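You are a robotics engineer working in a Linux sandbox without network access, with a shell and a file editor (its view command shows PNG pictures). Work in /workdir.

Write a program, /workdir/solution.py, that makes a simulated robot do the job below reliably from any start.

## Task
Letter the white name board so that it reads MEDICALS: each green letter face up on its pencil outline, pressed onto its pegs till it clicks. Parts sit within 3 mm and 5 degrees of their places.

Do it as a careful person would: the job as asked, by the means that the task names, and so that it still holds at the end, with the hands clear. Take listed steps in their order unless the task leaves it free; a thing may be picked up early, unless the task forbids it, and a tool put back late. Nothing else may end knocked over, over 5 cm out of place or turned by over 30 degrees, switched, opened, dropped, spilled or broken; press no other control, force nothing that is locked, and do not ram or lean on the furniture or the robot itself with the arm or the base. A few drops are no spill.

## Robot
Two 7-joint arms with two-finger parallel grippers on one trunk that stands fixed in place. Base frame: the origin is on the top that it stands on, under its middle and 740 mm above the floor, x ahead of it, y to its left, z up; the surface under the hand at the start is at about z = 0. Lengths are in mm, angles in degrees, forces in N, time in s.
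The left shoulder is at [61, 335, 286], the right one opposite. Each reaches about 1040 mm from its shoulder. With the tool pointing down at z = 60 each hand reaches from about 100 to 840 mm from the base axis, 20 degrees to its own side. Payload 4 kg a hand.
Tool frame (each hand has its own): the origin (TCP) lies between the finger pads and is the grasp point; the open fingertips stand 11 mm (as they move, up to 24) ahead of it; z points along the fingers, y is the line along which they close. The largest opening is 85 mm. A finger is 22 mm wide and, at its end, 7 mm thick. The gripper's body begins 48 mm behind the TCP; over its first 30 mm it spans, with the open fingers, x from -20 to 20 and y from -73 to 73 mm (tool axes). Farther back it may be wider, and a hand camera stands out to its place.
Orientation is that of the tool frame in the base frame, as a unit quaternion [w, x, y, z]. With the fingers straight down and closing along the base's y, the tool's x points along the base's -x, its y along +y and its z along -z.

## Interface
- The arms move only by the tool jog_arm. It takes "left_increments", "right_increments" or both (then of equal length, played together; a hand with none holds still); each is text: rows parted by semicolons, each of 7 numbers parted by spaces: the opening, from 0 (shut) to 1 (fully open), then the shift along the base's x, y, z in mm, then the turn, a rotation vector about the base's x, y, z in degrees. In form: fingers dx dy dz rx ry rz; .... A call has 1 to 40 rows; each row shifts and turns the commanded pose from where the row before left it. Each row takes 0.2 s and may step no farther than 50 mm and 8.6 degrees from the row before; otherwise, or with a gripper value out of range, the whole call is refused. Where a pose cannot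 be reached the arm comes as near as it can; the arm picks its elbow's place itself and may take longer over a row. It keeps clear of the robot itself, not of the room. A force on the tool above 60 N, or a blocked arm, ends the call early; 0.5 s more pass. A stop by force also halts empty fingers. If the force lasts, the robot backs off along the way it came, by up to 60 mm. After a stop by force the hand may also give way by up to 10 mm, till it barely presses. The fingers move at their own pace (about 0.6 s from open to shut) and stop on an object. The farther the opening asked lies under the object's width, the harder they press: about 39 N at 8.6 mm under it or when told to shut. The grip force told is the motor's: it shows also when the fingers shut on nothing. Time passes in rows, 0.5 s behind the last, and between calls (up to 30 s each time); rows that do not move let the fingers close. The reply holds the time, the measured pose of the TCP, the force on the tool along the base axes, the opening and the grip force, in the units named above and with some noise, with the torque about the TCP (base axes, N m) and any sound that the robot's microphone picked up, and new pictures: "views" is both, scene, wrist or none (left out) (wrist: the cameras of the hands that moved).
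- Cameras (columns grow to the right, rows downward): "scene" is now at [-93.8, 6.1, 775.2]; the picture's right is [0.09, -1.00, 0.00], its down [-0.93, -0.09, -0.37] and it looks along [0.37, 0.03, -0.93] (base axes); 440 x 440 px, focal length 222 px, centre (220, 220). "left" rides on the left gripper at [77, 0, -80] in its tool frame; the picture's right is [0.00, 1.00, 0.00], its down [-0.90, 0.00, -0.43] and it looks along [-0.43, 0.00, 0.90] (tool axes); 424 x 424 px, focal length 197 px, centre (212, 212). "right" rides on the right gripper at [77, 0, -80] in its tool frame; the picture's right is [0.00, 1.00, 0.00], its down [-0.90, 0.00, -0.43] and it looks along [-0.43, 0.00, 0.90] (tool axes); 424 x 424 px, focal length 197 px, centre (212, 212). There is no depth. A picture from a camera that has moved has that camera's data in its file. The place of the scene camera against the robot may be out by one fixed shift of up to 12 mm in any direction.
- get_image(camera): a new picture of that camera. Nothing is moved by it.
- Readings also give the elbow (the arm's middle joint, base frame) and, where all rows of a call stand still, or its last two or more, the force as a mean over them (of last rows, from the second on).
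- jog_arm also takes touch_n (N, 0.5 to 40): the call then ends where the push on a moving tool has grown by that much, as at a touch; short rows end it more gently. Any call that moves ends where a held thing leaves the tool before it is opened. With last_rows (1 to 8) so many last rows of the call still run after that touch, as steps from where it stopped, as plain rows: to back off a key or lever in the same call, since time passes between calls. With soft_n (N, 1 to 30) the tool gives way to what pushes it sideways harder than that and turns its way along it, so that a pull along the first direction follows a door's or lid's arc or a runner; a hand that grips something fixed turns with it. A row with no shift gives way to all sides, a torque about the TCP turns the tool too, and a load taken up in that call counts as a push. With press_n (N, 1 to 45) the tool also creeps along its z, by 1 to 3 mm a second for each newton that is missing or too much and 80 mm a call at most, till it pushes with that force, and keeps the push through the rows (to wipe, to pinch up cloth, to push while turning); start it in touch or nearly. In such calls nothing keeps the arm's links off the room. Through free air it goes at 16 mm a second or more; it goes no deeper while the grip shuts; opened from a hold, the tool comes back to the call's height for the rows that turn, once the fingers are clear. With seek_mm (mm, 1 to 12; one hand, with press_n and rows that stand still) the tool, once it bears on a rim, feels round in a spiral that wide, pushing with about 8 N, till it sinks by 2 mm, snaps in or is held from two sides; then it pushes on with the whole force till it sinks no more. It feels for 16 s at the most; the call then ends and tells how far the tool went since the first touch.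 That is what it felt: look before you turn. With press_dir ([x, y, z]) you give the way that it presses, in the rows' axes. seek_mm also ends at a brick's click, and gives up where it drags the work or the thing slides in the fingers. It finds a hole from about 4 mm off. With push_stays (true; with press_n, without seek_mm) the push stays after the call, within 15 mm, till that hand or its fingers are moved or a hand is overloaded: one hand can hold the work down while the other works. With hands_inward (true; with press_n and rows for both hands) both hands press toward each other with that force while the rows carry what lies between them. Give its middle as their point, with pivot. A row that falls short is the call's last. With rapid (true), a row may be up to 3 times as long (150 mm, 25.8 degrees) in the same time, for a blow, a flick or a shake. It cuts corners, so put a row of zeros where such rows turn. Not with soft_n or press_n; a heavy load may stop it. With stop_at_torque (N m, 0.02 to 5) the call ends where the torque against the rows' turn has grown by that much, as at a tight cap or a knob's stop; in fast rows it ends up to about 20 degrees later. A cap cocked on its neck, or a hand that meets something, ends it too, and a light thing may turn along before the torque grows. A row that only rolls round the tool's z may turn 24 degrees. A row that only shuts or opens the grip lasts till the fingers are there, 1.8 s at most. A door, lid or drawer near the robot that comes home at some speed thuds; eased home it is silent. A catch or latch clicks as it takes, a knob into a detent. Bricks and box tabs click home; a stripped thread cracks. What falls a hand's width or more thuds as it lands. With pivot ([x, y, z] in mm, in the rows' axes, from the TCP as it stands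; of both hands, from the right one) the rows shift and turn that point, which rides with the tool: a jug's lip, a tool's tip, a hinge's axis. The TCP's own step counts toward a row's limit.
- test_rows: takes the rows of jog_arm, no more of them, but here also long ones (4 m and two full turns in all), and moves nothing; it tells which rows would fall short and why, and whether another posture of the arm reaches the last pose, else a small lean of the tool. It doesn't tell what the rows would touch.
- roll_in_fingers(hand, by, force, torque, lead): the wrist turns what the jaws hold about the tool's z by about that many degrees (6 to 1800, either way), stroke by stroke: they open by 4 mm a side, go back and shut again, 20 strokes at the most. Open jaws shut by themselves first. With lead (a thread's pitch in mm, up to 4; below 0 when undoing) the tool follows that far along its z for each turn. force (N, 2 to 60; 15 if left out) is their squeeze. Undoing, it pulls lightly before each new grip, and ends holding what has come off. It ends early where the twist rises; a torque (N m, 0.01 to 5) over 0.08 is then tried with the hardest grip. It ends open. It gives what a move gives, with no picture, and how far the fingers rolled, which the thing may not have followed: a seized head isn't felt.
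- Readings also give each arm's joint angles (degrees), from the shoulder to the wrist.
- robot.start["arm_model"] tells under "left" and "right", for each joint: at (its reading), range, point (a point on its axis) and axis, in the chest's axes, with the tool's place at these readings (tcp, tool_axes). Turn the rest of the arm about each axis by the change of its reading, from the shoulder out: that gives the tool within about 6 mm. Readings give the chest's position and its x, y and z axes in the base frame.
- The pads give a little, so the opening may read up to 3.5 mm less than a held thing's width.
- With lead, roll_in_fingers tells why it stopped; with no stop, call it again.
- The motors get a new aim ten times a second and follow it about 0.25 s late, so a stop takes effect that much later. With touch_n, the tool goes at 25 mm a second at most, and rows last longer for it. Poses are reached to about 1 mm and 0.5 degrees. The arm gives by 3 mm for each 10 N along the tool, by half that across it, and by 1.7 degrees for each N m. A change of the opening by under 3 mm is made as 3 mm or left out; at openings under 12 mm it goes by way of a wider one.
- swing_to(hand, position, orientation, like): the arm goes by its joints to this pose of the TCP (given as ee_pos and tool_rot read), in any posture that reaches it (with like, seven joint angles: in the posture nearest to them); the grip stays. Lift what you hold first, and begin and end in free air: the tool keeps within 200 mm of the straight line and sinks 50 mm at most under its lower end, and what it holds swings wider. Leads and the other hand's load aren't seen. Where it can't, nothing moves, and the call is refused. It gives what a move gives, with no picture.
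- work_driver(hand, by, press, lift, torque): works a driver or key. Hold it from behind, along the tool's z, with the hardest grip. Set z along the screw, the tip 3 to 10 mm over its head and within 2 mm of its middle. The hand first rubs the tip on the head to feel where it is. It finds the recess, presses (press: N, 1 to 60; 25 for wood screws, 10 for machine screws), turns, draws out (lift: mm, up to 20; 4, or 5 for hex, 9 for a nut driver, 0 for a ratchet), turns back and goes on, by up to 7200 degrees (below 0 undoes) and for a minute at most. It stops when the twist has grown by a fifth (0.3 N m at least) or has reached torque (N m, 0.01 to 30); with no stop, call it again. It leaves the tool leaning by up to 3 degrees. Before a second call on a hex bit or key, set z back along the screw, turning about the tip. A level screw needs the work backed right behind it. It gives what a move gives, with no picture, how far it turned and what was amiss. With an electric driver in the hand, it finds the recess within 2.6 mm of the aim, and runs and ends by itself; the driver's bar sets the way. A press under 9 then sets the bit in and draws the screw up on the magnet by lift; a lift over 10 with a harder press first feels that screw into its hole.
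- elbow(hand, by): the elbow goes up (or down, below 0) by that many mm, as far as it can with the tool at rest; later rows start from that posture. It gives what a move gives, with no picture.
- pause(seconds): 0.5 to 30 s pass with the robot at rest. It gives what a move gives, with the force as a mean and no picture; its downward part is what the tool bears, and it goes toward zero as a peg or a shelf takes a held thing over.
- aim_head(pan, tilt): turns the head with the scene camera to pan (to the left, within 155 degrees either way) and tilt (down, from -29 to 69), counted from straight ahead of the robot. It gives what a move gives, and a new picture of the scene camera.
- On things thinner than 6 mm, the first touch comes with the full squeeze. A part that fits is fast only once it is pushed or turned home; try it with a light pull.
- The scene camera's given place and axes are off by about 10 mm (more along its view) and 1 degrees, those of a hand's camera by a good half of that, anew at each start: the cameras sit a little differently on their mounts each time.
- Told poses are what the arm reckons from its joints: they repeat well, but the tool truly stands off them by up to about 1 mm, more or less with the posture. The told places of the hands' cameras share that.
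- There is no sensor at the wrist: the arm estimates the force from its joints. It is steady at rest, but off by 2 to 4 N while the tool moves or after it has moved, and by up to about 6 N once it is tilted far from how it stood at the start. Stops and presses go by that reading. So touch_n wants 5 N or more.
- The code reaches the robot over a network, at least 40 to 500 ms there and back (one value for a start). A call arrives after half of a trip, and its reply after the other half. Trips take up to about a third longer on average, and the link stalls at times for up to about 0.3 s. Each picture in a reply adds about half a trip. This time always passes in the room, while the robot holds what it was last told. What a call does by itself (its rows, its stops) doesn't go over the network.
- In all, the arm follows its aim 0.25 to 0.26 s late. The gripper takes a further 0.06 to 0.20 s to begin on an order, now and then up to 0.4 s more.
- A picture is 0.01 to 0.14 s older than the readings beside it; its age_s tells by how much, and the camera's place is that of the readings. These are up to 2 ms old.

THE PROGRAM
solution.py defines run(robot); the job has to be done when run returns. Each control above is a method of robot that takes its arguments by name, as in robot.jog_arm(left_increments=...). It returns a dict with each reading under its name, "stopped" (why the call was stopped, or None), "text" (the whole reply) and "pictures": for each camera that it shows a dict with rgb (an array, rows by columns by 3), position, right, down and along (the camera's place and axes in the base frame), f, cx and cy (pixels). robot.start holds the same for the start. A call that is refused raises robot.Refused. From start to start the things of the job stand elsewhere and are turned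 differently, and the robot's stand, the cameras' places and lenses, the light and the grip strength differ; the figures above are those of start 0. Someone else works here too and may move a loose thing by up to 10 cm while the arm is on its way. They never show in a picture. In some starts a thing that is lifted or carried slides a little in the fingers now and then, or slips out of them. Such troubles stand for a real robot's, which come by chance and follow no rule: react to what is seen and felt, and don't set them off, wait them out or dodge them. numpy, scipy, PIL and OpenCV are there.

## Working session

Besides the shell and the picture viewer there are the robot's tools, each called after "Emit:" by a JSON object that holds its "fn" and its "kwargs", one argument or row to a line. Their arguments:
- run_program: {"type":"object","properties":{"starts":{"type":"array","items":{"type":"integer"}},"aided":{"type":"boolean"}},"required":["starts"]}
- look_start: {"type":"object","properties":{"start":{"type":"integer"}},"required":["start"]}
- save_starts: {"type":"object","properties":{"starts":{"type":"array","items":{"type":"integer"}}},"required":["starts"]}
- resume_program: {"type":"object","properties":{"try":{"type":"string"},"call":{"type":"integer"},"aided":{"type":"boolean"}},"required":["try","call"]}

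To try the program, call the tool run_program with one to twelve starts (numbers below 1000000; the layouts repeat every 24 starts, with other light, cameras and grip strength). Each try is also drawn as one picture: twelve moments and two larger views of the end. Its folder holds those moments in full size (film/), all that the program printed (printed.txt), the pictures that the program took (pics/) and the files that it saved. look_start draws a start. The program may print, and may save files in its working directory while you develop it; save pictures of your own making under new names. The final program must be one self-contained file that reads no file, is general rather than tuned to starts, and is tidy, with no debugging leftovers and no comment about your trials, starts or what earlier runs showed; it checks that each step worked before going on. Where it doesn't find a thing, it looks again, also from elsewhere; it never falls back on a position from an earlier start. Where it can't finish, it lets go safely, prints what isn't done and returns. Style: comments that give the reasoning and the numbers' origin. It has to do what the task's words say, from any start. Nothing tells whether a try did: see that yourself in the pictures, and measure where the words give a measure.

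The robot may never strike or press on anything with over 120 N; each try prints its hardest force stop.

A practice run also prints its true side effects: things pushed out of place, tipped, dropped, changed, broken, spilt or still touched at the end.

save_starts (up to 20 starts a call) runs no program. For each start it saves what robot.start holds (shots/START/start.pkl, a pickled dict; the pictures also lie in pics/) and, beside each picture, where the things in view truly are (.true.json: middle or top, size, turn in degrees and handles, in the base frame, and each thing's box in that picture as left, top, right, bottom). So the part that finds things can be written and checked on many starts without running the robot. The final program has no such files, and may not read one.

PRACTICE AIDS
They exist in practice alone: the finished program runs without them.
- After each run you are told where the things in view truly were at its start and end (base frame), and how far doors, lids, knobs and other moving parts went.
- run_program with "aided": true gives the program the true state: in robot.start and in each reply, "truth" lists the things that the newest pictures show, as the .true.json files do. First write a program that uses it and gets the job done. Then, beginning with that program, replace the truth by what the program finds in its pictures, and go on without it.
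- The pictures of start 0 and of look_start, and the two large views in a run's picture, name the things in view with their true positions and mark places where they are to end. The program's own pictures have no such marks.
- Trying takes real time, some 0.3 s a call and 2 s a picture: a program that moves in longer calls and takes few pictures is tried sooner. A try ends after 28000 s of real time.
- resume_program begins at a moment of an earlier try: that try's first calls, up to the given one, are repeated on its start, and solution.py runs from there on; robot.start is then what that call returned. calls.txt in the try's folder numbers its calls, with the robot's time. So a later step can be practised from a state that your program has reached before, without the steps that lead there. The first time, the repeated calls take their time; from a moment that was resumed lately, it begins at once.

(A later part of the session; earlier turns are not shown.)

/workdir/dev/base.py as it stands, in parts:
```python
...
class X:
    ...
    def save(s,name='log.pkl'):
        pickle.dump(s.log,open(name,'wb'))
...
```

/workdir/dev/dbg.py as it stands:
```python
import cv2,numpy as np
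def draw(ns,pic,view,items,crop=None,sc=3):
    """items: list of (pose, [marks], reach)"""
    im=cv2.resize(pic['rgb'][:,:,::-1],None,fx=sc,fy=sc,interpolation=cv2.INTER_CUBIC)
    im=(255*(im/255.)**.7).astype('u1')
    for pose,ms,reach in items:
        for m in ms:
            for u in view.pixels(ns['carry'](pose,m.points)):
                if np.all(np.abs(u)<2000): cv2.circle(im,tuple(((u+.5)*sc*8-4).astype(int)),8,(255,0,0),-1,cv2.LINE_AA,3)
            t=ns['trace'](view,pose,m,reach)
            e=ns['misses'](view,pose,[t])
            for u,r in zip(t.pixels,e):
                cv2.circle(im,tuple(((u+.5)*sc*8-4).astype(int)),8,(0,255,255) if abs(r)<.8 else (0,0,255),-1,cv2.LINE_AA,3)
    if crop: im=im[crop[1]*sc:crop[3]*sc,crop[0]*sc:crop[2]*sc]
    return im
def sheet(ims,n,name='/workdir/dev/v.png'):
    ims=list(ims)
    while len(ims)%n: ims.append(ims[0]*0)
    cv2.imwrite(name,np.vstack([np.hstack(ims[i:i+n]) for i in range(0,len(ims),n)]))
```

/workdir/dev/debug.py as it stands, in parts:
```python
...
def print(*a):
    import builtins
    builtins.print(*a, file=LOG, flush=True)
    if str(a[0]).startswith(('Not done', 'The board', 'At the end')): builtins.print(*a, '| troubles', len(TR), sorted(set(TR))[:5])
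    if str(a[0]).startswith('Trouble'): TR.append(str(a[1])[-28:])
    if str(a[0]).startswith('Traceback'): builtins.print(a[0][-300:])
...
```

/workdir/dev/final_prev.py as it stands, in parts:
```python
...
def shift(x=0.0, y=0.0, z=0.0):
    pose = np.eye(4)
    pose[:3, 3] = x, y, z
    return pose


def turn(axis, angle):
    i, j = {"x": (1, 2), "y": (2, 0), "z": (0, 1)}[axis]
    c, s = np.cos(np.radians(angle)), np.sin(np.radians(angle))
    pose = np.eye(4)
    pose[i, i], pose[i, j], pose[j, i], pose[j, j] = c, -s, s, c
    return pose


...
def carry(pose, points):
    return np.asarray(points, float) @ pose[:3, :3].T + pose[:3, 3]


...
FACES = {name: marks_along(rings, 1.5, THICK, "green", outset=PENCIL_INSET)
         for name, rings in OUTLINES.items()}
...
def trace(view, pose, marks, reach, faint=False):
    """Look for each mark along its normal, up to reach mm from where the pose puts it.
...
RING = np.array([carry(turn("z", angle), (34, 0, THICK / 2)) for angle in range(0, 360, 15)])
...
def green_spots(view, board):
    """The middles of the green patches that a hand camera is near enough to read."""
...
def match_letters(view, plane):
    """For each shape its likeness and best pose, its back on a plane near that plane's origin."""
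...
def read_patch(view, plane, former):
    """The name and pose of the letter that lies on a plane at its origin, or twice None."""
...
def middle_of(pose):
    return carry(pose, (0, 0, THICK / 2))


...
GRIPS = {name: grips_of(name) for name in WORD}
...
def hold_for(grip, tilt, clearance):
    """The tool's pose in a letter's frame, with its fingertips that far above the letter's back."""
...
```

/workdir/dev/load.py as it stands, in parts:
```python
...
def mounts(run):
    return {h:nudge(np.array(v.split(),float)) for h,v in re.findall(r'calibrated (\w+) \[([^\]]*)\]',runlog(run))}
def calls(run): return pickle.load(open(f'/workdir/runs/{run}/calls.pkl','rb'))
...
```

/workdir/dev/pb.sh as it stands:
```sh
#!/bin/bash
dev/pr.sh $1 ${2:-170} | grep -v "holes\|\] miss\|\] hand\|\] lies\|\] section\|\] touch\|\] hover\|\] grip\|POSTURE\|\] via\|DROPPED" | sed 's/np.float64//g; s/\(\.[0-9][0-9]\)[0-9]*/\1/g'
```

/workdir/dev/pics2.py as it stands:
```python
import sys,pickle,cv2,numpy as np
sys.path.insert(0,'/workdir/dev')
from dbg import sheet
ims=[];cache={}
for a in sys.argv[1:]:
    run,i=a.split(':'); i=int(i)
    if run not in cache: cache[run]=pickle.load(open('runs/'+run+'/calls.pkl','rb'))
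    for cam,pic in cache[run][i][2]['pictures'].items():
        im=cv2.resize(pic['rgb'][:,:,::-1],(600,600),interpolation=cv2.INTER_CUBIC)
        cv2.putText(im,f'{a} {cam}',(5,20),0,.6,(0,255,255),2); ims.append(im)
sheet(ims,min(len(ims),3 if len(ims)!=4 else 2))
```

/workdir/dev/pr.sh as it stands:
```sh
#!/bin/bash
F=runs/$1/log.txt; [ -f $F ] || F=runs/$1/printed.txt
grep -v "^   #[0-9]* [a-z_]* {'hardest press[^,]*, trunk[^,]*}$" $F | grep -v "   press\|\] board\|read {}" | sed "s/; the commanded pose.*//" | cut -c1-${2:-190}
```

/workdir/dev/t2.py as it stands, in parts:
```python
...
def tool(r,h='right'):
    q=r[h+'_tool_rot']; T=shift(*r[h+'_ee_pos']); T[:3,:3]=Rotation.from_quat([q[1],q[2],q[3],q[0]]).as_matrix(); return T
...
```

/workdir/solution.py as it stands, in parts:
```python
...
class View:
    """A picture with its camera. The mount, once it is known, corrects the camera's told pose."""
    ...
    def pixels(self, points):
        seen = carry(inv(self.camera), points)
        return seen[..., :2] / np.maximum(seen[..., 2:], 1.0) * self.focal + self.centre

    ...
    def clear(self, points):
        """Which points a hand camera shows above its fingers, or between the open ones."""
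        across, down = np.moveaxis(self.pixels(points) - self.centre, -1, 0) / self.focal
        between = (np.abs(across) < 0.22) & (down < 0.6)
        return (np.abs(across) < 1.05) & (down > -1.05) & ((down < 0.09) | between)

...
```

```bash
cd /workdir; cat dev/src/c_find.py
```

```text
# ---------------------------------------------------------------- finding the board

def table_seen(view, points, known=False):
    """Where the blue table shows, among points of which it takes up a good part or a known one.

    Cameras have a colour cast, so the table is its own measure: white and grey things are less
    blue by 0.1 at least. Nearly black or blown-out pixels have no colour to go by.
    """
    blue, grey = view.sample("blue", points), view.sample("grey", points)
    lit = (grey > 40) & (grey < 230)
    sample = lit & known if (lit & known).sum() > 50 else lit
    return lit & (blue > np.percentile([*blue[sample], 0], 90) - 0.08)


def guess_board(view, middle, span):
    """The board's pose to about 5 mm, within span of middle, or None.

    A model of a white board with red writing along its top, ringed by table, is tried at all
    places and headings. Whatever is dark or out of the picture counts neither for nor against.
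    """
    cell, half = 5.0, 55
    steps = np.arange(-span - half * cell, span + half * cell + 1, cell)
    points = grid(middle[0] + steps, middle[1] + steps, BOARD_TOP)
    table = table_seen(view, points)
    light = view.sample("light", points)
    white = ((light > 110) & ~table).astype(np.float32) - table
    red = np.nan_to_num(np.clip(view.sample("red", points) / (light + 20) * 3 - 0.3, 0, 1))
    local = grid(*[np.arange(-half, half + 1) * cell] * 2, 0)
    best = (0.0, None)
    for heading in range(0, 360, 3):
        x, y, _ = np.moveaxis(carry(turn("z", -heading), local), -1, 0)
        out = np.maximum(np.abs(x) - BOARD_HALF[0], np.abs(y) - BOARD_HALF[1])
        inside, ring = out < 0, (out > 0) & (out < 30)
        writing = (np.abs(x) < 137) & (y > 15) & (y < 48)
        shape = inside / inside.sum() - ring / ring.sum()
        paint = writing / writing.sum() - 2 * (inside & ~writing) / inside.sum()
        score = (cv2.matchTemplate(white, shape.astype(np.float32), cv2.TM_CCORR) / 2
                 + cv2.matchTemplate(red, paint.astype(np.float32), cv2.TM_CCORR))
        _, top, _, (column, row) = cv2.minMaxLoc(score)
        if top > best[0]:
            best = (top, shift(*points[row + half, column + half]) @ turn("z", heading))
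    return best[1] if best[0] > 0.6 else None


def fit_board(view, pose, marks):
    """The board as this picture shows it, or None if its markings aren't near the given pose."""

    def near(start):
        return fit(view, start, marks, (3, 3, 2, 0.4, 0.4, 1, 0.1), (5, 3, 2))

    best = near(pose)
    if min(best.share_x, best.share_y) < 0.7 or norm(step_between(pose, best.pose)[:3]) > 3:
        # Only the border is far enough from other lines for a wide search, though the board's dark
        # side can pass for it. With its ends out of the picture it says nothing about the place
        # along the board. Hence several starts are tried, first across the board and then along it.
        pose = max((fit(view, pose @ shift(0, y), [BAND], (8, 8, 6, 1, 1, 2, 0.01), (14, 8, 4))
                    for y in (0, -12, 12)), key=lambda found: found.share).pose
        best = max([best] + [near(pose @ shift(x)) for x in range(-21, 22, 7)],
                   key=lambda found: found.firm_x * (found.share_y > 0.5))
    # At a wrong place along the board, up to 0.38 of the marks meet some line by chance. At the
    # right one, sunlight may wash out half of the pencil lines.
    return best.pose if best.share_x > 0.43 and best.share_y > 0.5 and best.firm_x > 20 else None


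def calibrate(views, poses, marks):
    """The camera's mount and the board's pose from views of it, each with its own fitted pose.

    The board lies level at a known height. Seen from several headings and places, only the true
    mount makes it stand still. Also returns the largest disagreement in mm that is left.
    """
    traces = [[trace(view, pose, m, 2) for m in marks] for view, pose in zip(views, poses)]
    start = level(poses[0], BOARD_TOP)

    def errors(x):
        for view in views:
            view.mount = nudge(x[:6])
        board = start @ nudge((x[6], x[7], 0, 0, 0, x[8]))
        return [misses(view, board, t) for view, t in zip(views, traces)]

    spread = np.array((10, 10, 10, 2, 2, 2, 20, 20, 3), float)
    x = least_squares(lambda x: np.r_[np.concatenate(errors(x * spread)), x], np.zeros(9),
                      loss="soft_l1").x * spread
    x = solve(lambda x: np.concatenate(errors(x)), spread, x)
    worst = max(np.percentile(np.abs(e), 80) for e in errors(x))
    return nudge(x[:6]), start @ nudge((x[6], x[7], 0, 0, 0, x[8])), worst


def level(pose, z):
    return shift(*pose[:2, 3], z) @ turn("z", bearing(pose[:, 0]))


def learn_writing(views, poses):
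    """Marks on the edges of the board's red writing, which no letter ever covers."""
    cell = 0.5
    points = grid(np.arange(-200, 200, cell), np.arange(10, 56, cell), 0)
    total = weights = 1e-9
    for view, pose in zip(views, poses):
        spots = carry(pose, points)
        light = view.sample("light", spots)
        # Near views count most; fingers in the way are dark.
        weight = (light > 70) * (200 / norm(spots - view.camera[:3, 3], axis=-1)) ** 6
        total = total + weight * np.nan_to_num(view.sample("red", spots))
        weights = weights + weight
    red = cv2.GaussianBlur(total / weights, (0, 0), 1.0)
    edge = (np.percentile(red, 97) + np.percentile(red, 30)) / 2
    down, right = np.gradient(red, cell)
    slope = np.hypot(right, down) + 1e-9
    away = (red - edge) / slope
    rows, columns = np.nonzero((np.abs(away) < cell / 2) & (slope > 0.3 * edge))
    rows, columns = rows[::5], columns[::5]
    normals = at_height(-np.stack([right, down], -1) / slope[..., None], 0)[rows, columns]
    return Marks(points[rows, columns] + normals * away[rows, columns, None], normals, "red", 0.0)


# ---------------------------------------------------------------- finding the letters

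CELL = 2.0   # of the rectified pictures in which letters are read
SHAPES = [name for name in OUTLINES if name != "I"]
KEYS = [(name, heading) for name in SHAPES for heading in range(0, 360, 6)]


def stencil(name, heading):
    """A letter's face on 40 x 40 cells, with zero mean and unit length, for correlation."""
    fine = np.zeros((320, 320), np.uint8)
    rings = [carry(turn("z", heading), at_height(ring, 0))[:, :2] for ring in OUTLINES[name]]
    cv2.fillPoly(fine, [np.round(ring * 8 / CELL + 159.5).astype(np.int32) for ring in rings], 255)
    face = cv2.resize(fine, (40, 40), interpolation=cv2.INTER_AREA).ravel().astype(np.float32)
    return (face - face.mean()) / norm(face - face.mean())


STENCILS = np.array([stencil(*key) for key in KEYS])
RING = np.array([carry(turn("z", angle), (34, 0, THICK / 2)) for angle in range(0, 360, 15)])


def green_mask(view, points, board):
    """Which points of a level grid look as green as a letter."""
    green, grey = np.nan_to_num(view.sample("green", points)), view.sample("grey", points)
    # The median is the table with the camera's cast. Grain adds up to 0.06; a letter adds 0.1 even
    # in glare.
    tint = green / (grey + 1)
    mask = (green > 6) & (tint > np.median([*tint[grey > 40][::17], 0]) + 0.09)
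    # Yellow passes that test, and so do the board's own sides.
    mask &= view.sample("red", points) < 0
    return mask & ((off_board(board, view.onto(points, 0)) > 3) | (off_board(board, points) < -10))


def patches(mask, points):
    """The points of each patch in a grid's mask that is about as large as a letter, or a few."""
    cell = norm(points[0, 1] - points[0, 0])
    # 5 mm drops the board's border (3 mm) and keeps the letters' strokes (11 mm).
    size = int(5 / cell) + 1
    mask = cv2.morphologyEx(mask.astype(np.uint8), cv2.MORPH_OPEN, np.ones((size, size)))
    count, labels, stats, _ = cv2.connectedComponentsWithStats(mask)
    return [points[labels == k] for k in range(1, count)
            if 250 < stats[k, cv2.CC_STAT_AREA] * cell ** 2 < 9000]


def box_round(points):
    """The frame of the smallest rectangle round level points, y along it; its width and length."""
    middle, size, angle = cv2.minAreaRect(points[:, :2].astype(np.float32))
    frame = shift(*middle, points[0, 2]) @ turn("z", angle if size[0] < size[1] else angle + 90)
    return frame, min(size), max(size)


def green_spots(view, board):
    """The middles of the green patches that a hand camera is near enough to read."""
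    eye = view.camera[:3, 3]
    steps = np.arange(-330, 331, CELL)
    ahead = view.onto(eye + view.camera[:3, 2], THICK)
    points = grid(ahead[0] + steps, ahead[1] + steps, THICK)
    spots = []
    for patch in patches(green_mask(view, points, board), points):
        spots.append(patch.mean(0))
        frame, _, length = box_round(patch)
        # A long patch may be two letters that touch.
        if length > 80:
            spots += list(carry(frame, [(0, side * (length / 2 - 26), 0) for side in (-1, 1)]))
    # Beyond 450 mm a stroke is under 5 pixels wide; at a flat angle the sides hide the gaps.
    return [spot for spot in spots if norm(spot - eye) < min(450, 2 * (eye[2] - THICK))]


def off_board(board, points):
    """How far points lie outside the board's outline; below 0 inside."""
    return (np.abs(carry(inv(board), points)[..., :2]) - BOARD_HALF).max(-1)


def match_letters(view, plane):
    """For each shape its likeness and best pose, its back on a plane near that plane's origin."""
    steps = (np.arange(60) - 29.5) * CELL
    green = np.nan_to_num(view.sample("green", carry(plane, grid(steps, steps, THICK))))
    # Faces are more than twice as green as the letters' sides.
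    face = np.clip(green / max(np.percentile(green[15:45, 15:45], 93), 10), 0.3, 0.7)
    windows = np.lib.stride_tricks.sliding_window_view(face, (40, 40)).reshape(-1, 1600)
    windows = windows - windows.mean(1, keepdims=True)
    likeness = windows @ STENCILS.T / (norm(windows, axis=1, keepdims=True) + 1e-3)
    matches = []
    for name in SHAPES:
        own = likeness * [key[0] == name for key in KEYS]
        window, k = np.unravel_index(own.argmax(), own.shape)
        row, column = divmod(window, 21)
        pose = shift((column - 10) * CELL, (row - 10) * CELL) @ turn("z", KEYS[k][1])
        matches.append((own.max(), name, plane @ pose))
    return sorted(matches, key=lambda match: -match[0])


FLAT = (3, 3, 0.7, 0.3, 0.3, 4, 0.2)   # expected errors of a letter that lies on the table
ASKEW = (3, 3, 4, 6, 6, 4, 0.2)        # of one that may lean on something
HELD = (2, 1, 1.5, 0.7, 2, 1.5, 0.3)   # of one that may have slid between the pads
STILL = (0.01,) * 6 + (0.3,)           # and of one that hasn't


def fit_lying(view, name, pose):
    """How much of a loose letter's outline shows near a pose, and its exact pose if most does."""
    base = BOARD_TOP if pose[2, 3] > BOARD_TOP / 2 else 0.0
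    # At the highest it lies on another letter. A larger ring, like a roll of tape, would fit as a
    # C that floats above that.
    highest = base + THICK + 4
    flat = fit(view, pose, [FACES[name]], FLAT, (5, 3, 2, 2))
    if flat.share < 0.85:
        askew = fit(view, pose, [FACES[name]], ASKEW, (5, 3, 2, 2))
        if askew.share > max(flat.share + 0.1, 0.75) and -5 < askew.pose[2, 3] < highest:
            return askew.share, askew.pose
    if flat.share < 0.7 or not -10 < flat.pose[2, 3] < highest:
        return flat.share, None
    if flat.pose[2, 3] > base + 3.5 or lean(flat.pose) > 5:
        return flat.share, flat.pose
    # It lies flat, so its height is known better than the picture tells it.
    face = view.onto(carry(flat.pose, (0, 0, THICK)), base + THICK)
    return flat.share, shift(*face[:2], base) @ turn("z", bearing(flat.pose[:, 0]))


def find_bar(view, plane, share):
    """The rough frame of a bar like the I at a plane's origin, or None.

    What has that share of the green at the origin belongs to the bar. The frame stands under the
    top's far edge, with x across the bar and toward the camera.
    """
    steps = np.arange(-50.0, 51)
    points = carry(plane, grid(steps, steps, 14))
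    green = cv2.GaussianBlur(np.nan_to_num(view.sample("green", points)), (0, 0), 1.0)
    grey = np.nanmedian(view.sample("grey", points[15:-15, 15:-15]))
    floor = max(min(share * np.median(green[47:54, 47:54]), 0.4 * grey), 4)
    labels = cv2.connectedComponents((green > floor).astype(np.uint8))[1]
    if not labels[50, 50]:
        return None
    patch = (labels == labels[50, 50]).astype(np.uint8)
    # A green bar that has no table round it is a part of something else.
    around = cv2.dilate(patch, np.ones((19, 19))) > cv2.dilate(patch, np.ones((7, 7)))
    if plane[2, 3] == 0 and table_seen(view, points)[around].sum() <= 0.2 * around.sum():
        return None
    cells = grid(steps, steps, 0)[patch > 0]
    bar, width, length = box_round(cells)
    if not (48 < length < 72 and 10 < width < 38 and len(cells) > 0.78 * width * length):
        return None
    bar = plane @ bar
    if carry(inv(bar), view.camera[:3, 3])[0] < 0:
        bar = bar @ turn("z", 180)
    eye = carry(inv(bar), view.camera[:3, 3] - (0, 0, 14))
    slant = np.abs(eye[:2]) / eye[2]
    if width > 22 + THICK * slant[0] or length > 60 + THICK * slant[1]:
        return None
    # The edges far from the camera are those of the top; the near ones may belong to the sides.
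    return bar @ shift(-width / 2, np.sign(eye[1]) * (27.5 - length / 2))


def bar_section(view, bar):
    """The width of the bar's top, which is the I's face or a side of it, and where it begins."""
    starts, along = np.arange(-8, 8, 0.25), np.arange(-20, 21)

    def step(layer, x, z):
        before, after = (view.sample(layer, carry(bar, grid(starts + x + side, along, z)))
                         for side in (-0.7, 0.7))
        return np.nan_to_num(after - before).mean(0)

    def edge(x, z, greener):
        """The logarithm lets a faint edge between top and side count beside the outer ones."""
        green = step("green", x, z)
        green = np.clip(greener * green, 0, None) if greener else np.abs(green)
        return np.log(np.abs(step("luma", x, z)) + 2 * green + 3)

    options = []
    for wide, high in ((BAR_WIDE, THICK), (THICK, BAR_WIDE)):
        score = edge(0, high, 1) + edge(wide, high, 0) + edge(wide, 0, -1)
        options.append((score.max(), wide, starts[score.argmax()]))
    log("section", round(options[0][0] - options[1][0], 2))
    return max(options)[1:]


def shows_holes(view, name, pose):
    """Whether the two peg holes show, with the letter in this pose."""
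    steps, dark = np.arange(-7, 7.1, 0.5), 0
    for x, y in HOLES[name]:
        luma = view.sample("luma", carry(pose, grid(x + steps, y + steps, 0)))
        luma = cv2.blur(np.nan_to_num(luma), (5, 5))
        # Shade may fall across a letter, so a spot is compared with those 4.5 mm (9 cells) from it.
        beside = np.min([luma[:-18, 9:-9], luma[18:, 9:-9], luma[9:-9, :-18], luma[9:-9, 18:]], 0)
        dark += (beside - luma[9:-9, 9:-9]) / (beside + 10) / 2
    log("holes", name, round(dark.max(), 2))
    # Holes are darker by a third at least; grain makes up to 0.07.
    return dark.max() > 0.14


def read_bar(view, plane, former):
    """The pose of the I, on whichever side it lies, if the patch at the plane's origin is a bar.

    Where the picture can't tell to which side the face of a lying I looks, a former pose decides.
    """
    # A side has a third of the face's green; but so may a glow on the table or a thing nearby.
    bars = (find_bar(view, plane, share) for share in (0.25, 0.55))
    bar = next((bar for bar in bars if bar is not None), None)
    if bar is None:
        return None
    wide, start = bar_section(view, bar)
    middle = bar @ shift(start + wide / 2)
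    if wide == BAR_WIDE:
        down = middle @ FACE_DOWN
        return down if shows_holes(view, "I", down) else fit_lying(view, "I", middle)[1]
    toward, away = middle @ LYING, middle @ turn("z", 180) @ LYING
    eye = carry(inv(middle), view.camera[:3, 3])
    if shows_holes(view, "I", away):
        return away
    # The near side has to be some 6 pixels high for its holes to show for certain.
    certain = BAR_WIDE * (eye[0] - THICK / 2) / (eye @ eye) * view.focal > 6
    return toward if certain or former is None or former[:3, 2] @ bar[:3, 0] > 0 else away


def read_patch(view, plane, former):
    """The name and pose of the letter that lies on a plane at its origin, or twice None."""
    pose = read_bar(view, plane, former)
    if pose is not None:
        return "I", pose
    # With glare on it an E can look like an L, so the outlines decide among the likeliest three.
    fits = [(*fit_lying(view, name, pose), name)
            for likeness, name, pose in match_letters(view, plane)[:3] if likeness > 0.5]
    _, pose, name = max(fits, key=lambda found: found[0], default=(0, None, None))
    if pose is None:
        return None, None
    down = pose @ FACE_DOWN @ turn("z", 180 if name in "EDC" else 0)
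    if name not in "LS" and shows_holes(view, name.upper(), down):
        return name.upper(), down
    return (name, pose) if name in WORD else (None, None)


def read_letters(view, board, seated, known):
    """The poses of the loose letters that a hand camera's picture shows well."""
    # Letters that are accounted for are blanked, or one that has fallen against them would merge.
    view, found = view.without(seated), {}
    for spot in green_spots(view, board):
        # A letter that has slipped from the fingers may lie on the board, askew on its pegs.
        raised = view.onto(spot, BOARD_TOP + THICK)
        planes = [shift(*spot[:2], 0)] if off_board(board, spot) > 0 else []
        if off_board(board, raised) < 15:
            planes.append(shift(*raised[:2], BOARD_TOP))
        for plane in planes:
            name, pose = read_patch(view, plane, known.get("I"))
            # A part of a letter can pass for another letter, so a ring round it has to show.
            if name and name not in seated and view.clear(middle_of(pose) + RING).all():
                found[name] = pose
                view = view.without({name: pose})
                break
    return found


def find_slab(views, spot, board, known, widest):
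    """The frame under a letter that stands on edge near a spot, with x across it, or None.

    What is green in all views makes up a slice of it. Slices are taken at all heights, as the
    letter may stand on a curve or show only its top out of the shade.
    """
    steps, options = np.arange(-70.0, 71), []
    base = BOARD_TOP if off_board(board, spot) < 0 else 0.0
    views = [view.without(known, [0]) for view in views]
    for z in base + np.arange(0, 46, 5):
        points = grid(spot[0] + steps, spot[1] + steps, z)
        green = np.all([green_mask(view, points, board) for view in views], 0)
        for patch in patches(green, points):
            frame, width, length = box_round(patch)
            if width < widest and 30 < length < 70 and norm(frame[:2, 3] - spot[:2]) < 40:
                # Slanting sights widen a slice, so the fullest thin one is the truest; blur makes
                # the letter's 16 mm look like 18.
                options.append((max(width, 18) ** 2 / len(patch), level(frame, base)))
                log("footprint", z, frame[:2, 3], round(bearing(frame[:, 0])), round(width), round(length), round(options[-1][0], 2))
    return cheapest(options, default=(0, None))[1]


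def middle_of(pose):
    return carry(pose, (0, 0, THICK / 2))


def face_apart(one, other):
    """The distance between the middles of a letter's face in two poses."""
    return norm(carry(one, (0, 0, THICK)) - carry(other, (0, 0, THICK)))


def lies_at(view, name, place):
    """Whether a picture shows a letter within 2 mm and 3 degrees of its place on the board."""
    # One picture tells little about depth and lean, so they count as right unless it objects.
    found = fit(view, place, [FACES[name]], (0.5, 0.5, 0.3, 0.1, 0.1, 0.7, 0.2), (3, 2))
    log("lies", name, round(found.share, 2), step_between(place, found.pose))
    return (found.share > 0.7 and face_apart(place, found.pose) < 2
            and norm(step_between(place, found.pose)[3:]) < 3)


def find_hold(view, name, tool, hold, seated):
    """The tool's pose in the frame of the letter that it holds, or None if that has slid far."""
    letter = tool @ inv(hold)
    points, normals = FACES[name][:2]
    x, y, _ = np.abs(carry(inv(hold), points)).T
    # The pads give, and hide 0.7 mm of the edges that they touch.
    pinched = (x < 12) & (y > y[x < 12].max(initial=0) - 0.8)
    points = points - 0.7 * normals * pinched[:, None]
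    # An edge shows against the letter's own side, but not against the face of another letter.
    own = view.covered({name: letter}, np.linspace(0, THICK, 9))
    view.layers["behind"] = view.covered(seated, [THICK]) * (1 - own)
    shows = view.sample("behind", carry(letter, points + 2 * normals)[None])[0] == 0
    # In this frame the pads let the letter slide along x and z, and turn about y.
    frame = shift(*hold[:2, 3]) @ turn("z", bearing(hold[:, 1]) + 90)
    expected = letter @ frame
    free = shows & ~pinched
    if free.sum() < 20:
        return None
    # A picture tells the depth poorly, so the letter is taken not to have moved if that fits, or
    # else by little. The pinched edges lie in shade and mislead; they count only for a real slide.
    for used, spread, reaches, needed, most in ((free, STILL, (2, 2), 0.85, 1),
                                                (free, HELD, (5, 3, 3, 2, 2), 0.7, 2.5),
                                                (shows, HELD, (5, 3, 3, 2, 2), 0.83, np.inf)):
        marks = Marks(carry(inv(frame), points[used]), normals[used] @ frame[:3, :3], "green", 0.0)
        found = fit(view, expected, [marks], spread, reaches, faint=True)
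        log("hand", name, "%.2f %.2f %.2f" % (found.share, found.share_x, shows.mean()), step_between(np.eye(4), inv(letter @ frame) @ found.pose))
        slid = norm(step_between(expected, found.pose))
        if found.share > needed and found.share_x > 0.8 and slid < most:
            return frame @ inv(found.pose) @ tool
    return None


# ---------------------------------------------------------------- the room

class Room:
    """A map of where any picture has shown bare table, and of the distances to everything else."""

    CELL = 10.0
    POINTS = grid(np.arange(-200, 1300, CELL), np.arange(-1000, 1200, CELL), 0)

    def __init__(self):
        self.seen = np.zeros(self.POINTS.shape[:2], np.uint8)
        self.certain = self.seen.copy()   # table even if the camera's told pose is off
        self.maps = {}

    def distances(self, mask):
        return self.CELL * cv2.distanceTransform(mask, cv2.DIST_L2, 5)

    def note(self, view, board):
        eye = view.camera[:3, 3]
        far = norm(self.POINTS - eye, axis=-1)
        near = far < 2.3 * eye[2]
        shown = near & table_seen(view, self.POINTS, near & (self.certain > 0))
        if view.on_hand:
            # The fingers, in the lower half of the picture, have a blue sheen.
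            shown &= view.pixels(self.POINTS)[..., 1] < view.centre[1]
        shown = cv2.medianBlur(shown.astype(np.uint8), 3)
        self.seen |= shown
        self.certain |= self.distances(shown) > view.doubt * far ** 2 / eye[2]
        # Only the largest piece is the table; a window may be blue as well.
        _, labels, stats, _ = cv2.connectedComponentsWithStats(self.seen, connectivity=4)
        bare = (labels == 1 + np.argmax([*stats[1:, cv2.CC_STAT_AREA], 0])).astype(np.uint8)
        sure = bare & self.certain
        if not sure.any():
            return
        table = cv2.fillConvexPoly(np.zeros_like(bare), cv2.convexHull(cv2.findNonZero(sure)), 1)
        # The small things on the table are under 50 mm high. What is over 170 mm across both ways,
        # other than the board, may be a wall or stand tall.
        taken = 1 - bare
        if board is not None:
            taken[off_board(board, self.POINTS) < 25] = 0
        tall = cv2.morphologyEx(taken, cv2.MORPH_OPEN, np.ones((17, 17)))
        for name, free in (("low", sure), ("tall", table & ~tall), ("edge", table)):
            self.maps[name] = self.distances(free) - self.distances(1 - free)

    def vacate(self, point):
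        """A letter has been taken from here, so the table that it hid is bare."""
        for mask in (self.seen, self.certain):
            mask[norm((self.POINTS - point)[..., :2], axis=-1) < 45] = 1

    def gap(self, name, points):
        """Distance to the nearest "low" thing, "tall" thing or table "edge"; below 0 beyond it."""
        where = np.round((np.asarray(points)[..., :2] - self.POINTS[0, 0, :2]) / self.CELL)
        where = np.clip(where.astype(int), 0, np.subtract(self.seen.shape[::-1], 1))
        return self.maps[name][where[..., 1], where[..., 0]]
```

```bash
cd /workdir; for f in runs/03[2-9]_*/log.txt; do grep -v "hardest press" $f | grep -B3 -A4 "can't be made out" | grep "hand\|Trouble" | sed "s|^|$(basename $(dirname $f)) |" | cut -c1-110; done | head -90
```

```text
032_start122 [67 t179] hand D 0.15 0.18 1.00 [-0. -0.  0. -0.  0. -0.]
032_start122 [67 t179] hand D 0.98 0.99 1.00 [-15.88   0.09 -14.81   0.36  61.21   2.54]
032_start122 [67 t179] hand D 0.49 0.49 1.00 [-3.59 -0.48 -4.07 -5.25 22.76 -0.33]
032_start122 Trouble: the D can't be made out in the fingers
032_start122 [70 t186] hand D 0.12 0.12 1.00 [-0.  0.  0. -0. -0. -0.]
032_start122 [70 t186] hand D 0.38 0.39 1.00 [ -5.35   1.4    0.47   0.04  39.02 -13.65]
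032_start122 [70 t186] hand D 0.72 0.73 1.00 [-10.81   0.38  -7.05   2.87  48.69   1.58]
032_start132 [179 t407] hand S 0.86 0.75 1.00 [0.   0.28 0.   0.   0.   0.  ]
032_start132 [179 t407] hand S 0.86 0.76 1.00 [ 0.59  0.21  0.59 -0.03  0.2   0.15]
032_start132 [179 t407] hand S 0.85 0.77 1.00 [ 0.76  0.19  0.71 -0.05  0.03  0.1 ]
032_start132 Trouble: the S can't be made out in the fingers
032_start132 [183 t415] hand S 0.41 0.43 1.00 [ 0.  0. -0. -0.  0. -0.]
032_start132 [183 t415] hand S 0.96 0.93 1.00 [-2.1   0.13 -2.45  0.05  4.53  0.29]
032_start132 [183 t415] hand S 0.94 0.92 1.00 [-2.08  0.13 -2.43  0.07  4.51  0.29]
039_start414 [210 t501] hand I 0.62 0.61 0.71 [ 0. -0. -0.  0.  0.  0.]
039_start414 [210 t501] hand I 0.73 0.72 0.71 [ 0.22  0.    0.12 -0.04  0.63 -0.  ]
039_start414 [210 t501] hand I 0.70 0.63 0.71 [ 0.63  0.32  0.44 -0.17  0.35  0.1 ]
039_start414 Trouble: the I can't be made out in the fingers
039_start414 [213 t509] hand I 0.99 0.97 1.00 [-0.45 -0.    0.   -0.   -0.   -0.  ]
039_start414 [226 t534] hand I 0.13 0.13 0.71 [ 0.  0. -0.  0.  0.  0.]
039_start414 [226 t534] hand I 0.62 0.61 0.71 [ 1.16  0.   -0.27  0.08  0.64  0.24]
039_start414 [226 t534] hand I 0.61 0.52 0.71 [ 1.83 -0.1   0.4   0.09  0.38  0.3 ]
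039_start414 Trouble: the I can't be made out in the fingers
039_start414 [229 t542] hand I 0.49 0.48 1.00 [ 0. -0. -0. -0.  0. -0.]
039_start414 [229 t542] hand I 0.97 0.96 1.00 [ 0.86  0.   -0.19 -0.08  0.59  0.18]
039_start417 [131 t308] hand I 0.35 0.35 1.00 [ 0.  0. -0.  0.  0.  0.]
039_start417 [131 t308] hand I 0.69 0.68 1.00 [ 0.65 -0.   -0.05  0.22  0.98 -0.24]
039_start417 [131 t308] hand I 0.75 0.70 1.00 [ 0.1   0.28 -0.33  0.18  2.   -0.15]
039_start417 Trouble: the I can't be made out in the fingers
039_start417 [134 t314] hand I 0.51 0.51 1.00 [ 0.  0. -0.  0.  0.  0.]
039_start417 [134 t314] hand I 0.97 0.96 1.00 [ 0.86 -0.   -0.16  0.2   0.9  -0.3 ]
```

```bash
cd /workdir; python3 - <<'E'
import pickle, numpy as np
c=pickle.load(open('runs/039_start418/calls.pkl','rb'))
for i in range(245,342):
    n,kw,r=c[i]
    if n=='get_image':
        p=r['pictures']['left'] if 'left' in r['pictures'] else None
        if p is None: continue
        e=np.array(p['position']);a=np.array(p['along']); t=e+a*(10-e[2])/a[2]
        if np.linalg.norm(t[:2]-(900,586))<60: print(i,e.round(),t.round(),np.round(p['down'],2))
E
```

```text
265 [802. 556. 238.] [900. 585.  10.] [-0.87 -0.27 -0.41]
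286 [803. 556. 237.] [900. 585.  10.] [-0.87 -0.27 -0.41]
306 [802. 555. 237.] [901. 586.  10.] [-0.87 -0.26 -0.41]
327 [802. 555. 238.] [901. 586.  10.] [-0.87 -0.26 -0.42]
```

```bash
cd /workdir; python3 dev/pics2.py 039_start418:265 039_start418:286 039_start418:341
```

```text
(no output)
```

View /workdir/dev/v.png

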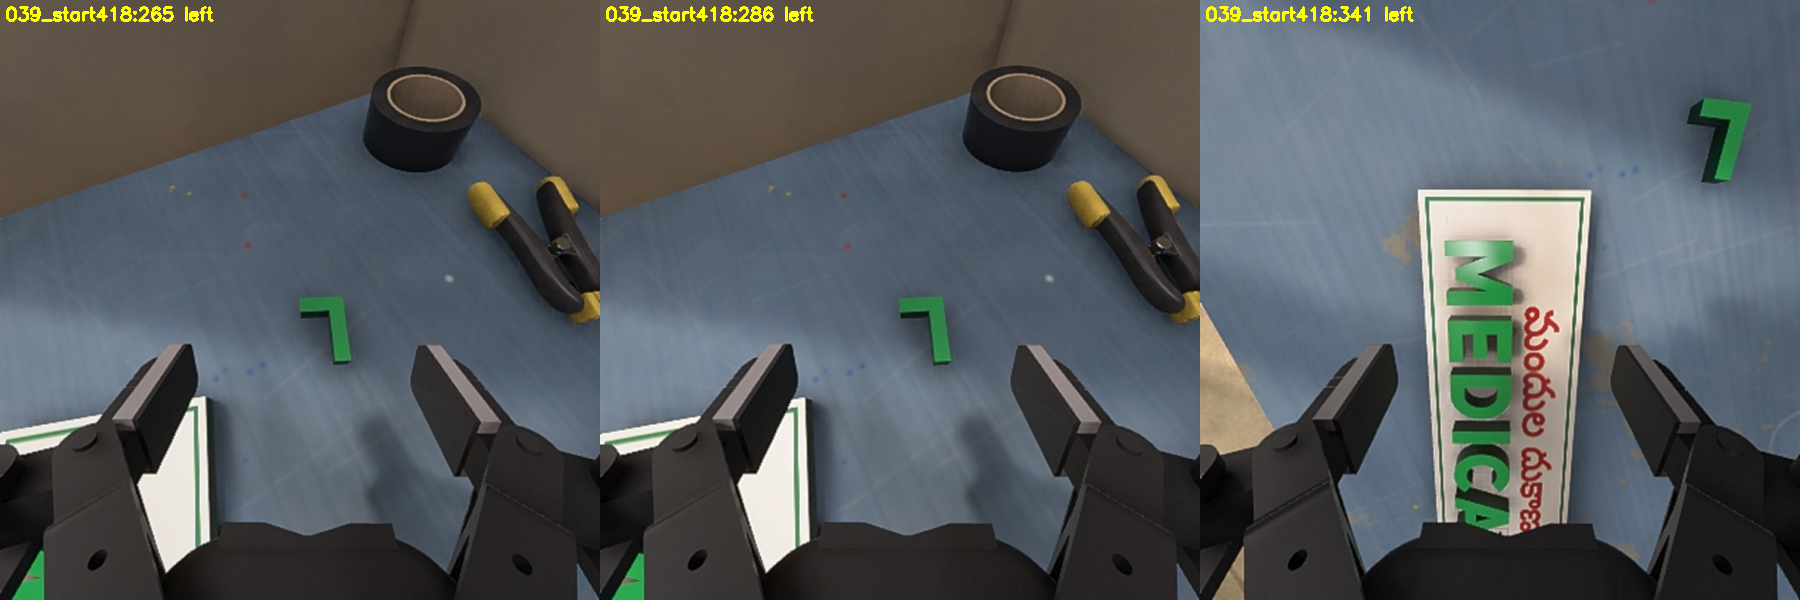

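```bash
cd /workdir; cat dev/load.py | head -40; grep -n "SLACK =" dev/src/*; for f in runs/03[2-9]_*/log.txt; do n=$(grep -c "\] leads" $f); [ $n -gt 1 ] && echo $(basename $(dirname $f)) $n; done; python3 - <<'E'
import pickle, numpy as np, sys
sys.path.insert(0,'/workdir')
import solution as S
c=pickle.load(open('runs/039_start418/calls.pkl','rb'))
print([k for k in c[265][2].keys()])
v=S.View(c[265][2],'left',np.eye(4))
P=np.array([873.7,558.7,0])+S.RING
uv=(v.pixels(P)-v.centre)/v.focal
print(uv.min(0),uv.max(0),v.clear(P).mean())
E
```

```text
import glob,pickle,time,sys,json
sys.path.insert(0,'/workdir/dev')
_src=''.join(open(f).read() for f in sorted(glob.glob('/workdir/dev/src/*.py')))
open('/workdir/dev/all.py','w').write(_src)
exec(compile(_src,'/workdir/dev/all.py','exec'))
from dbg import *
np.set_printoptions(precision=2,suppress=True,linewidth=170)
def shot(s):
    p=pickle.load(open(f'/workdir/shots/{s}/start.pkl','rb')); T={}
    for c in ('scene','left','right'):
        d=json.load(open(f'/workdir/shots/{s}/pics/000_{c}.true.json'))
        for t in (d['things'] if isinstance(d,dict) else d): T[t['name']]=t
    return p,T
import re,os
def log(*a): pass
def runlog(run):
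    f=f'/workdir/runs/{run}/log.txt'
    return open(f if os.path.exists(f) else f'/workdir/runs/{run}/printed.txt').read()
def mounts(run):
    return {h:nudge(np.array(v.split(),float)) for h,v in re.findall(r'calibrated (\w+) \[([^\]]*)\]',runlog(run))}
def calls(run): return pickle.load(open(f'/workdir/runs/{run}/calls.pkl','rb'))
def handviews(run):
    M=mounts(run); T={}
    for i,(n,kw,r) in enumerate(calls(run)):
        if not isinstance(r,dict): continue
        now={t['name']:t for t in r.get('truth') or []}; T={**T,**now}
        if n=='get_image' and kw['camera'] in M:
            p=r['pictures'][kw['camera']]
            yield i,p,V(p,M[kw['camera']]),T,now

_View=View
def V(pic,mount=None,cam='left'): return _View({'pictures':{cam:pic}},cam,mount)
dev/src/e_grips.py:38:SLACK = 11.0   # by which the fingers are opened wider than a letter
032_start124 2
032_start136 2
033_start240 9
033_start246 2
033_start247 2
033_start248 2
036_start305 9
036_start307 9
036_start309 3
036_start311 2
038_start307 2
039_start416 2
039_start418 6
['stopped', 'text', 'taken', 'pictures']
[-0.07 -0.  ] [0.22 0.28] 1.0
```

```bash
cd /workdir; cat > dev/t58.py <<'E'
exec(open('/workdir/dev/load.py').read())
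def log(*a): print('  ',*a)
run='039_start418'; C=calls(run); M=mounts(run)
board=shift(557,582,18)@turn('z',-153)
v=View(C[265][2],'left',M['left'])
print(green_spots(v,board))
for spot in green_spots(v,board):
    plane=shift(*spot[:2],0)
    print([(round(l,2),n) for l,n,p in match_letters(v,plane)[:3]])
    name,pose=read_patch(v,plane,None); print(name,None if pose is None else pose[:3,3])
    if name:
        P=middle_of(pose)+RING; uv=(v.pixels(P)-v.centre)/v.focal; print(uv.min(0),uv.max(0),v.clear(P).mean())
E
python3 dev/t58.py; for r in 032_start124 032_start136 033_start246 033_start247 033_start248 039_start416; do echo == $r; dev/pb.sh $r 150 | grep -B3 -A6 "\] leads" | tail -10 | cut -c1-130; done
```

```text
[array([881.33, 556.74,  16.  ]), array([676.26, 679.99,  16.  ])]
[(np.float32(0.95), 'L'), (np.float32(0.74), 'E'), (np.float32(0.71), 'l')]
L [873.69 559.76   0.  ]
[-0.06 -0.04] [0.24 0.25] 0.875
[(np.float32(0.54), 'L'), (np.float32(0.54), 'l'), (np.float32(0.42), 'A')]
None None
== 032_start124
Trouble: the hand camera doesn't find the board
[61 t143] spot [400. -75.   0.] -200.0
[66 t154] down [ 0.42  0.38  0.55 -0.09  0.13  0.19]
[74 t166] leads [[399.0, -308.0], [472.0, -253.0], [619.0, -148.0], [416.0, -84.0], [407.0, 43.0], [443.0, 210.0], [421.0, 307.0],
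[77 t172] BOARD [-13.53   9.24   7.09   0.59  -0.18   0.35]
[79 t177] BOARD [ 2.35 -2.12  6.8   0.21  0.65 -0.03]
[81 t184] BOARD [-2.2   3.52  8.45  0.29 -0.62  0.03]
[81 t184] calibrated right [ 0.28 -7.16  5.97 -0.59  0.25  0.17] [223.4   19.38  18.    -0.    -0.   -92.71] 0.27
[81 t184] read {'A': ([394.4, 54.2, 0.0], 0)}
[81 t184] PLAN A right 0.95 Grip(x=-9, y=0, heading=180, width=54, pressing=0) True tilt 0
== 032_start136
--
[162 t347] PLAN I right 0.47 Grip(x=0, y=0, heading=0, width=54, pressing=0) True tilt 0
[166 t356] read {'I': ([499.9, 48.8, 0.0], 0)}
   #180 jog_arm {'heard': 'snap'}
[195 t408] leads [[273.0, -450.0], [677.0, -21.0], [501.0, 499.0], [284.0, 260.0], [274.0, 110.0], [265.0, -40.0]]
[203 t423] read {'L': ([474.6, 462.5, 0.0], 0)}
[203 t423] PLAN L left 0.86 Grip(x=-9, y=0, heading=0, width=54, pressing=0) True tilt 0
[206 t429] read {'L': ([473.9, 462.8, 0.0], 0)}
   #219 jog_arm {'heard': 'snap'}
The board reads MEDICALS.
== 033_start246
--
[184 t409] PLAN I right 0.22 Grip(x=0, y=0, heading=0, width=54, pressing=0) True tilt 0
[188 t418] read {'I': ([624.2, -199.7, 0.0], 0)}
   #201 jog_arm {'heard': 'snap'}
[211 t456] leads [[261.0, -494.0], [662.0, -70.0], [490.0, 422.0], [269.0, 229.0], [281.0, 79.0], [293.0, -70.0]]
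[219 t470] read {'L': ([480.4, 387.4, 0.0], 0)}
[219 t470] PLAN L left 1.15 Grip(x=-9, y=0, heading=180, width=54, pressing=0) True tilt 0
[222 t475] read {'L': ([479.8, 387.5, 0.0], 0)}
   #236 jog_arm {'heard': 'snap'}
The board reads MEDICALS.
== 033_start247
[173 t345] PLAN L left 2.44 Grip(x=-9, y=0, heading=0, width=54, pressing=0) True tilt 0
[176 t351] read {'L': ([345.6, 269.6, 0.0], 0)}
   #190 jog_arm {'heard': 'snap'}
[207 t409] leads [[225.0, -654.0], [297.0, -408.0], [612.0, -232.0], [230.0, 202.0], [218.0, 111.0], [215.0, -39.0], [212.0, -189.
[219 t433] read {'I': ([296.8, -415.8, 6.2], 90)}
[219 t433] PLAN I right 7.03 Grip(x=0, y=0, heading=180, width=54, pressing=inf) False tilt -80
[222 t440] read {'I': ([296.8, -414.7, 6.2], 90)}
[225 t447] spot [ 473.61 -332.88    6.25] 80.0
[229 t457] down [-0.23 -0.16 -0.05 -0.08 -0.1   0.06]
[231 t461] PLAN I right 0.0 Grip(x=0, y=0, heading=0, width=54, pressing=inf) False tilt 60
== 033_start248
[215 t423] PLAN E left 0.61 Grip(x=-2, y=0, heading=180, width=54, pressing=0) True tilt 0
[218 t436] read {'E': ([706.0, 165.0, 0.0], 0)}
   #234 jog_arm {'heard': 'snap'}
[244 t482] leads [[169.0, 91.0], [756.0, 103.0], [749.0, 456.0], [667.0, 612.0], [537.0, 536.0], [408.0, 460.0]]
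[253 t498] read {'I': ([751.0, 456.3, 0.0], 0)}
[253 t498] PLAN I left 0.9 Grip(x=0, y=0, heading=0, width=54, pressing=0) True tilt 0
[256 t505] read {'I': ([751.5, 456.2, 0.0], 0)}
   #266 jog_arm {'stopped': 'stopped in row 2 (left hand): it sank and bears again, or is held from two sides
[266 t527] seek I [-3.17 -0.32  0.42  0.02 -0.37 -0.01] 3.0 t: 527.0
   #271 jog_arm {'heard': 'snap'}
== 039_start416
[184 t351] PLAN E left 0.61 Grip(x=-2, y=0, heading=180, width=54, pressing=0) True tilt 0
[187 t364] read {'E': ([706.3, 165.5, 0.0], 0)}
   #203 jog_arm {'heard': 'snap'}
[213 t409] leads [[200.0, 107.0], [794.0, 122.0], [622.0, 141.0], [628.0, 252.0], [667.0, 611.0], [536.0, 536.0], [406.0, 462.0]]
[222 t424] read {'I': ([591.7, 228.1, 6.2], 90)}
[222 t424] PLAN I left 0.0 Grip(x=0, y=0, heading=0, width=54, pressing=inf) False tilt 60
[225 t428] read {'I': ([592.2, 227.9, 6.2], 90)}
[228 t436] spot [650. 300.   0.] -19.99
[234 t452] down [ 0.38  0.01  0.35  0.01 -0.26  0.1 ]
[236 t455] PLAN I left 0.0 Grip(x=0, y=0, heading=0, width=54, pressing=0) True tilt 0
```

```bash
cd /workdir; cat > dev/t59.py <<'E'
exec(open('/workdir/dev/load.py').read())
from PIL import Image
out=[]
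for run,i in (('039_start414',210),('039_start414',226),('039_start417',131),('039_start417',134)):
    C=calls(run); M=mounts(run)
    r=C[i][2]; hand=C[i][1]['camera']; v=View(r,hand,M[hand])
    pr=C[i-1][2]; tool=shift(*pr[hand+'_ee_pos']); w,x,y,z=pr[hand+'_tool_rot']; tool[:3,:3]=Rotation.from_quat((x,y,z,w)).as_matrix()
    hold=hold_for(GRIPS['I'][0],0,3.0); letter=tool@inv(hold)
    rgb=r['pictures'][hand]['rgb']; c=v.pixels(carry(letter,(0,0,16))).round().astype(int)
    K=5; x0,y0=c[0]-60,c[1]-40
    im=cv2.resize((255*(rgb[y0:y0+70,x0:x0+120]/255.)**0.6).astype(np.uint8),None,fx=K,fy=K,interpolation=cv2.INTER_CUBIC)
    t=trace(v,letter,FACES['I'],3,False); t2=trace(v,letter,FACES['I'],2,True)
    for p in t2.pixels: cv2.circle(im,tuple((((p-(x0,y0))+.5)*K).round().astype(int)),2,(255,0,0),-1)
    for p in v.pixels(carry(letter,FACES['I'].points)): cv2.circle(im,tuple((((p-(x0,y0))+.5)*K).round().astype(int)),1,(255,255,0),-1)
    out.append(im)
Image.fromarray(np.vstack([np.hstack(out[:2]),np.hstack(out[2:])])).save('/workdir/dev/v.png')
E
python3 dev/t59.py
```

```text
(no output)
```

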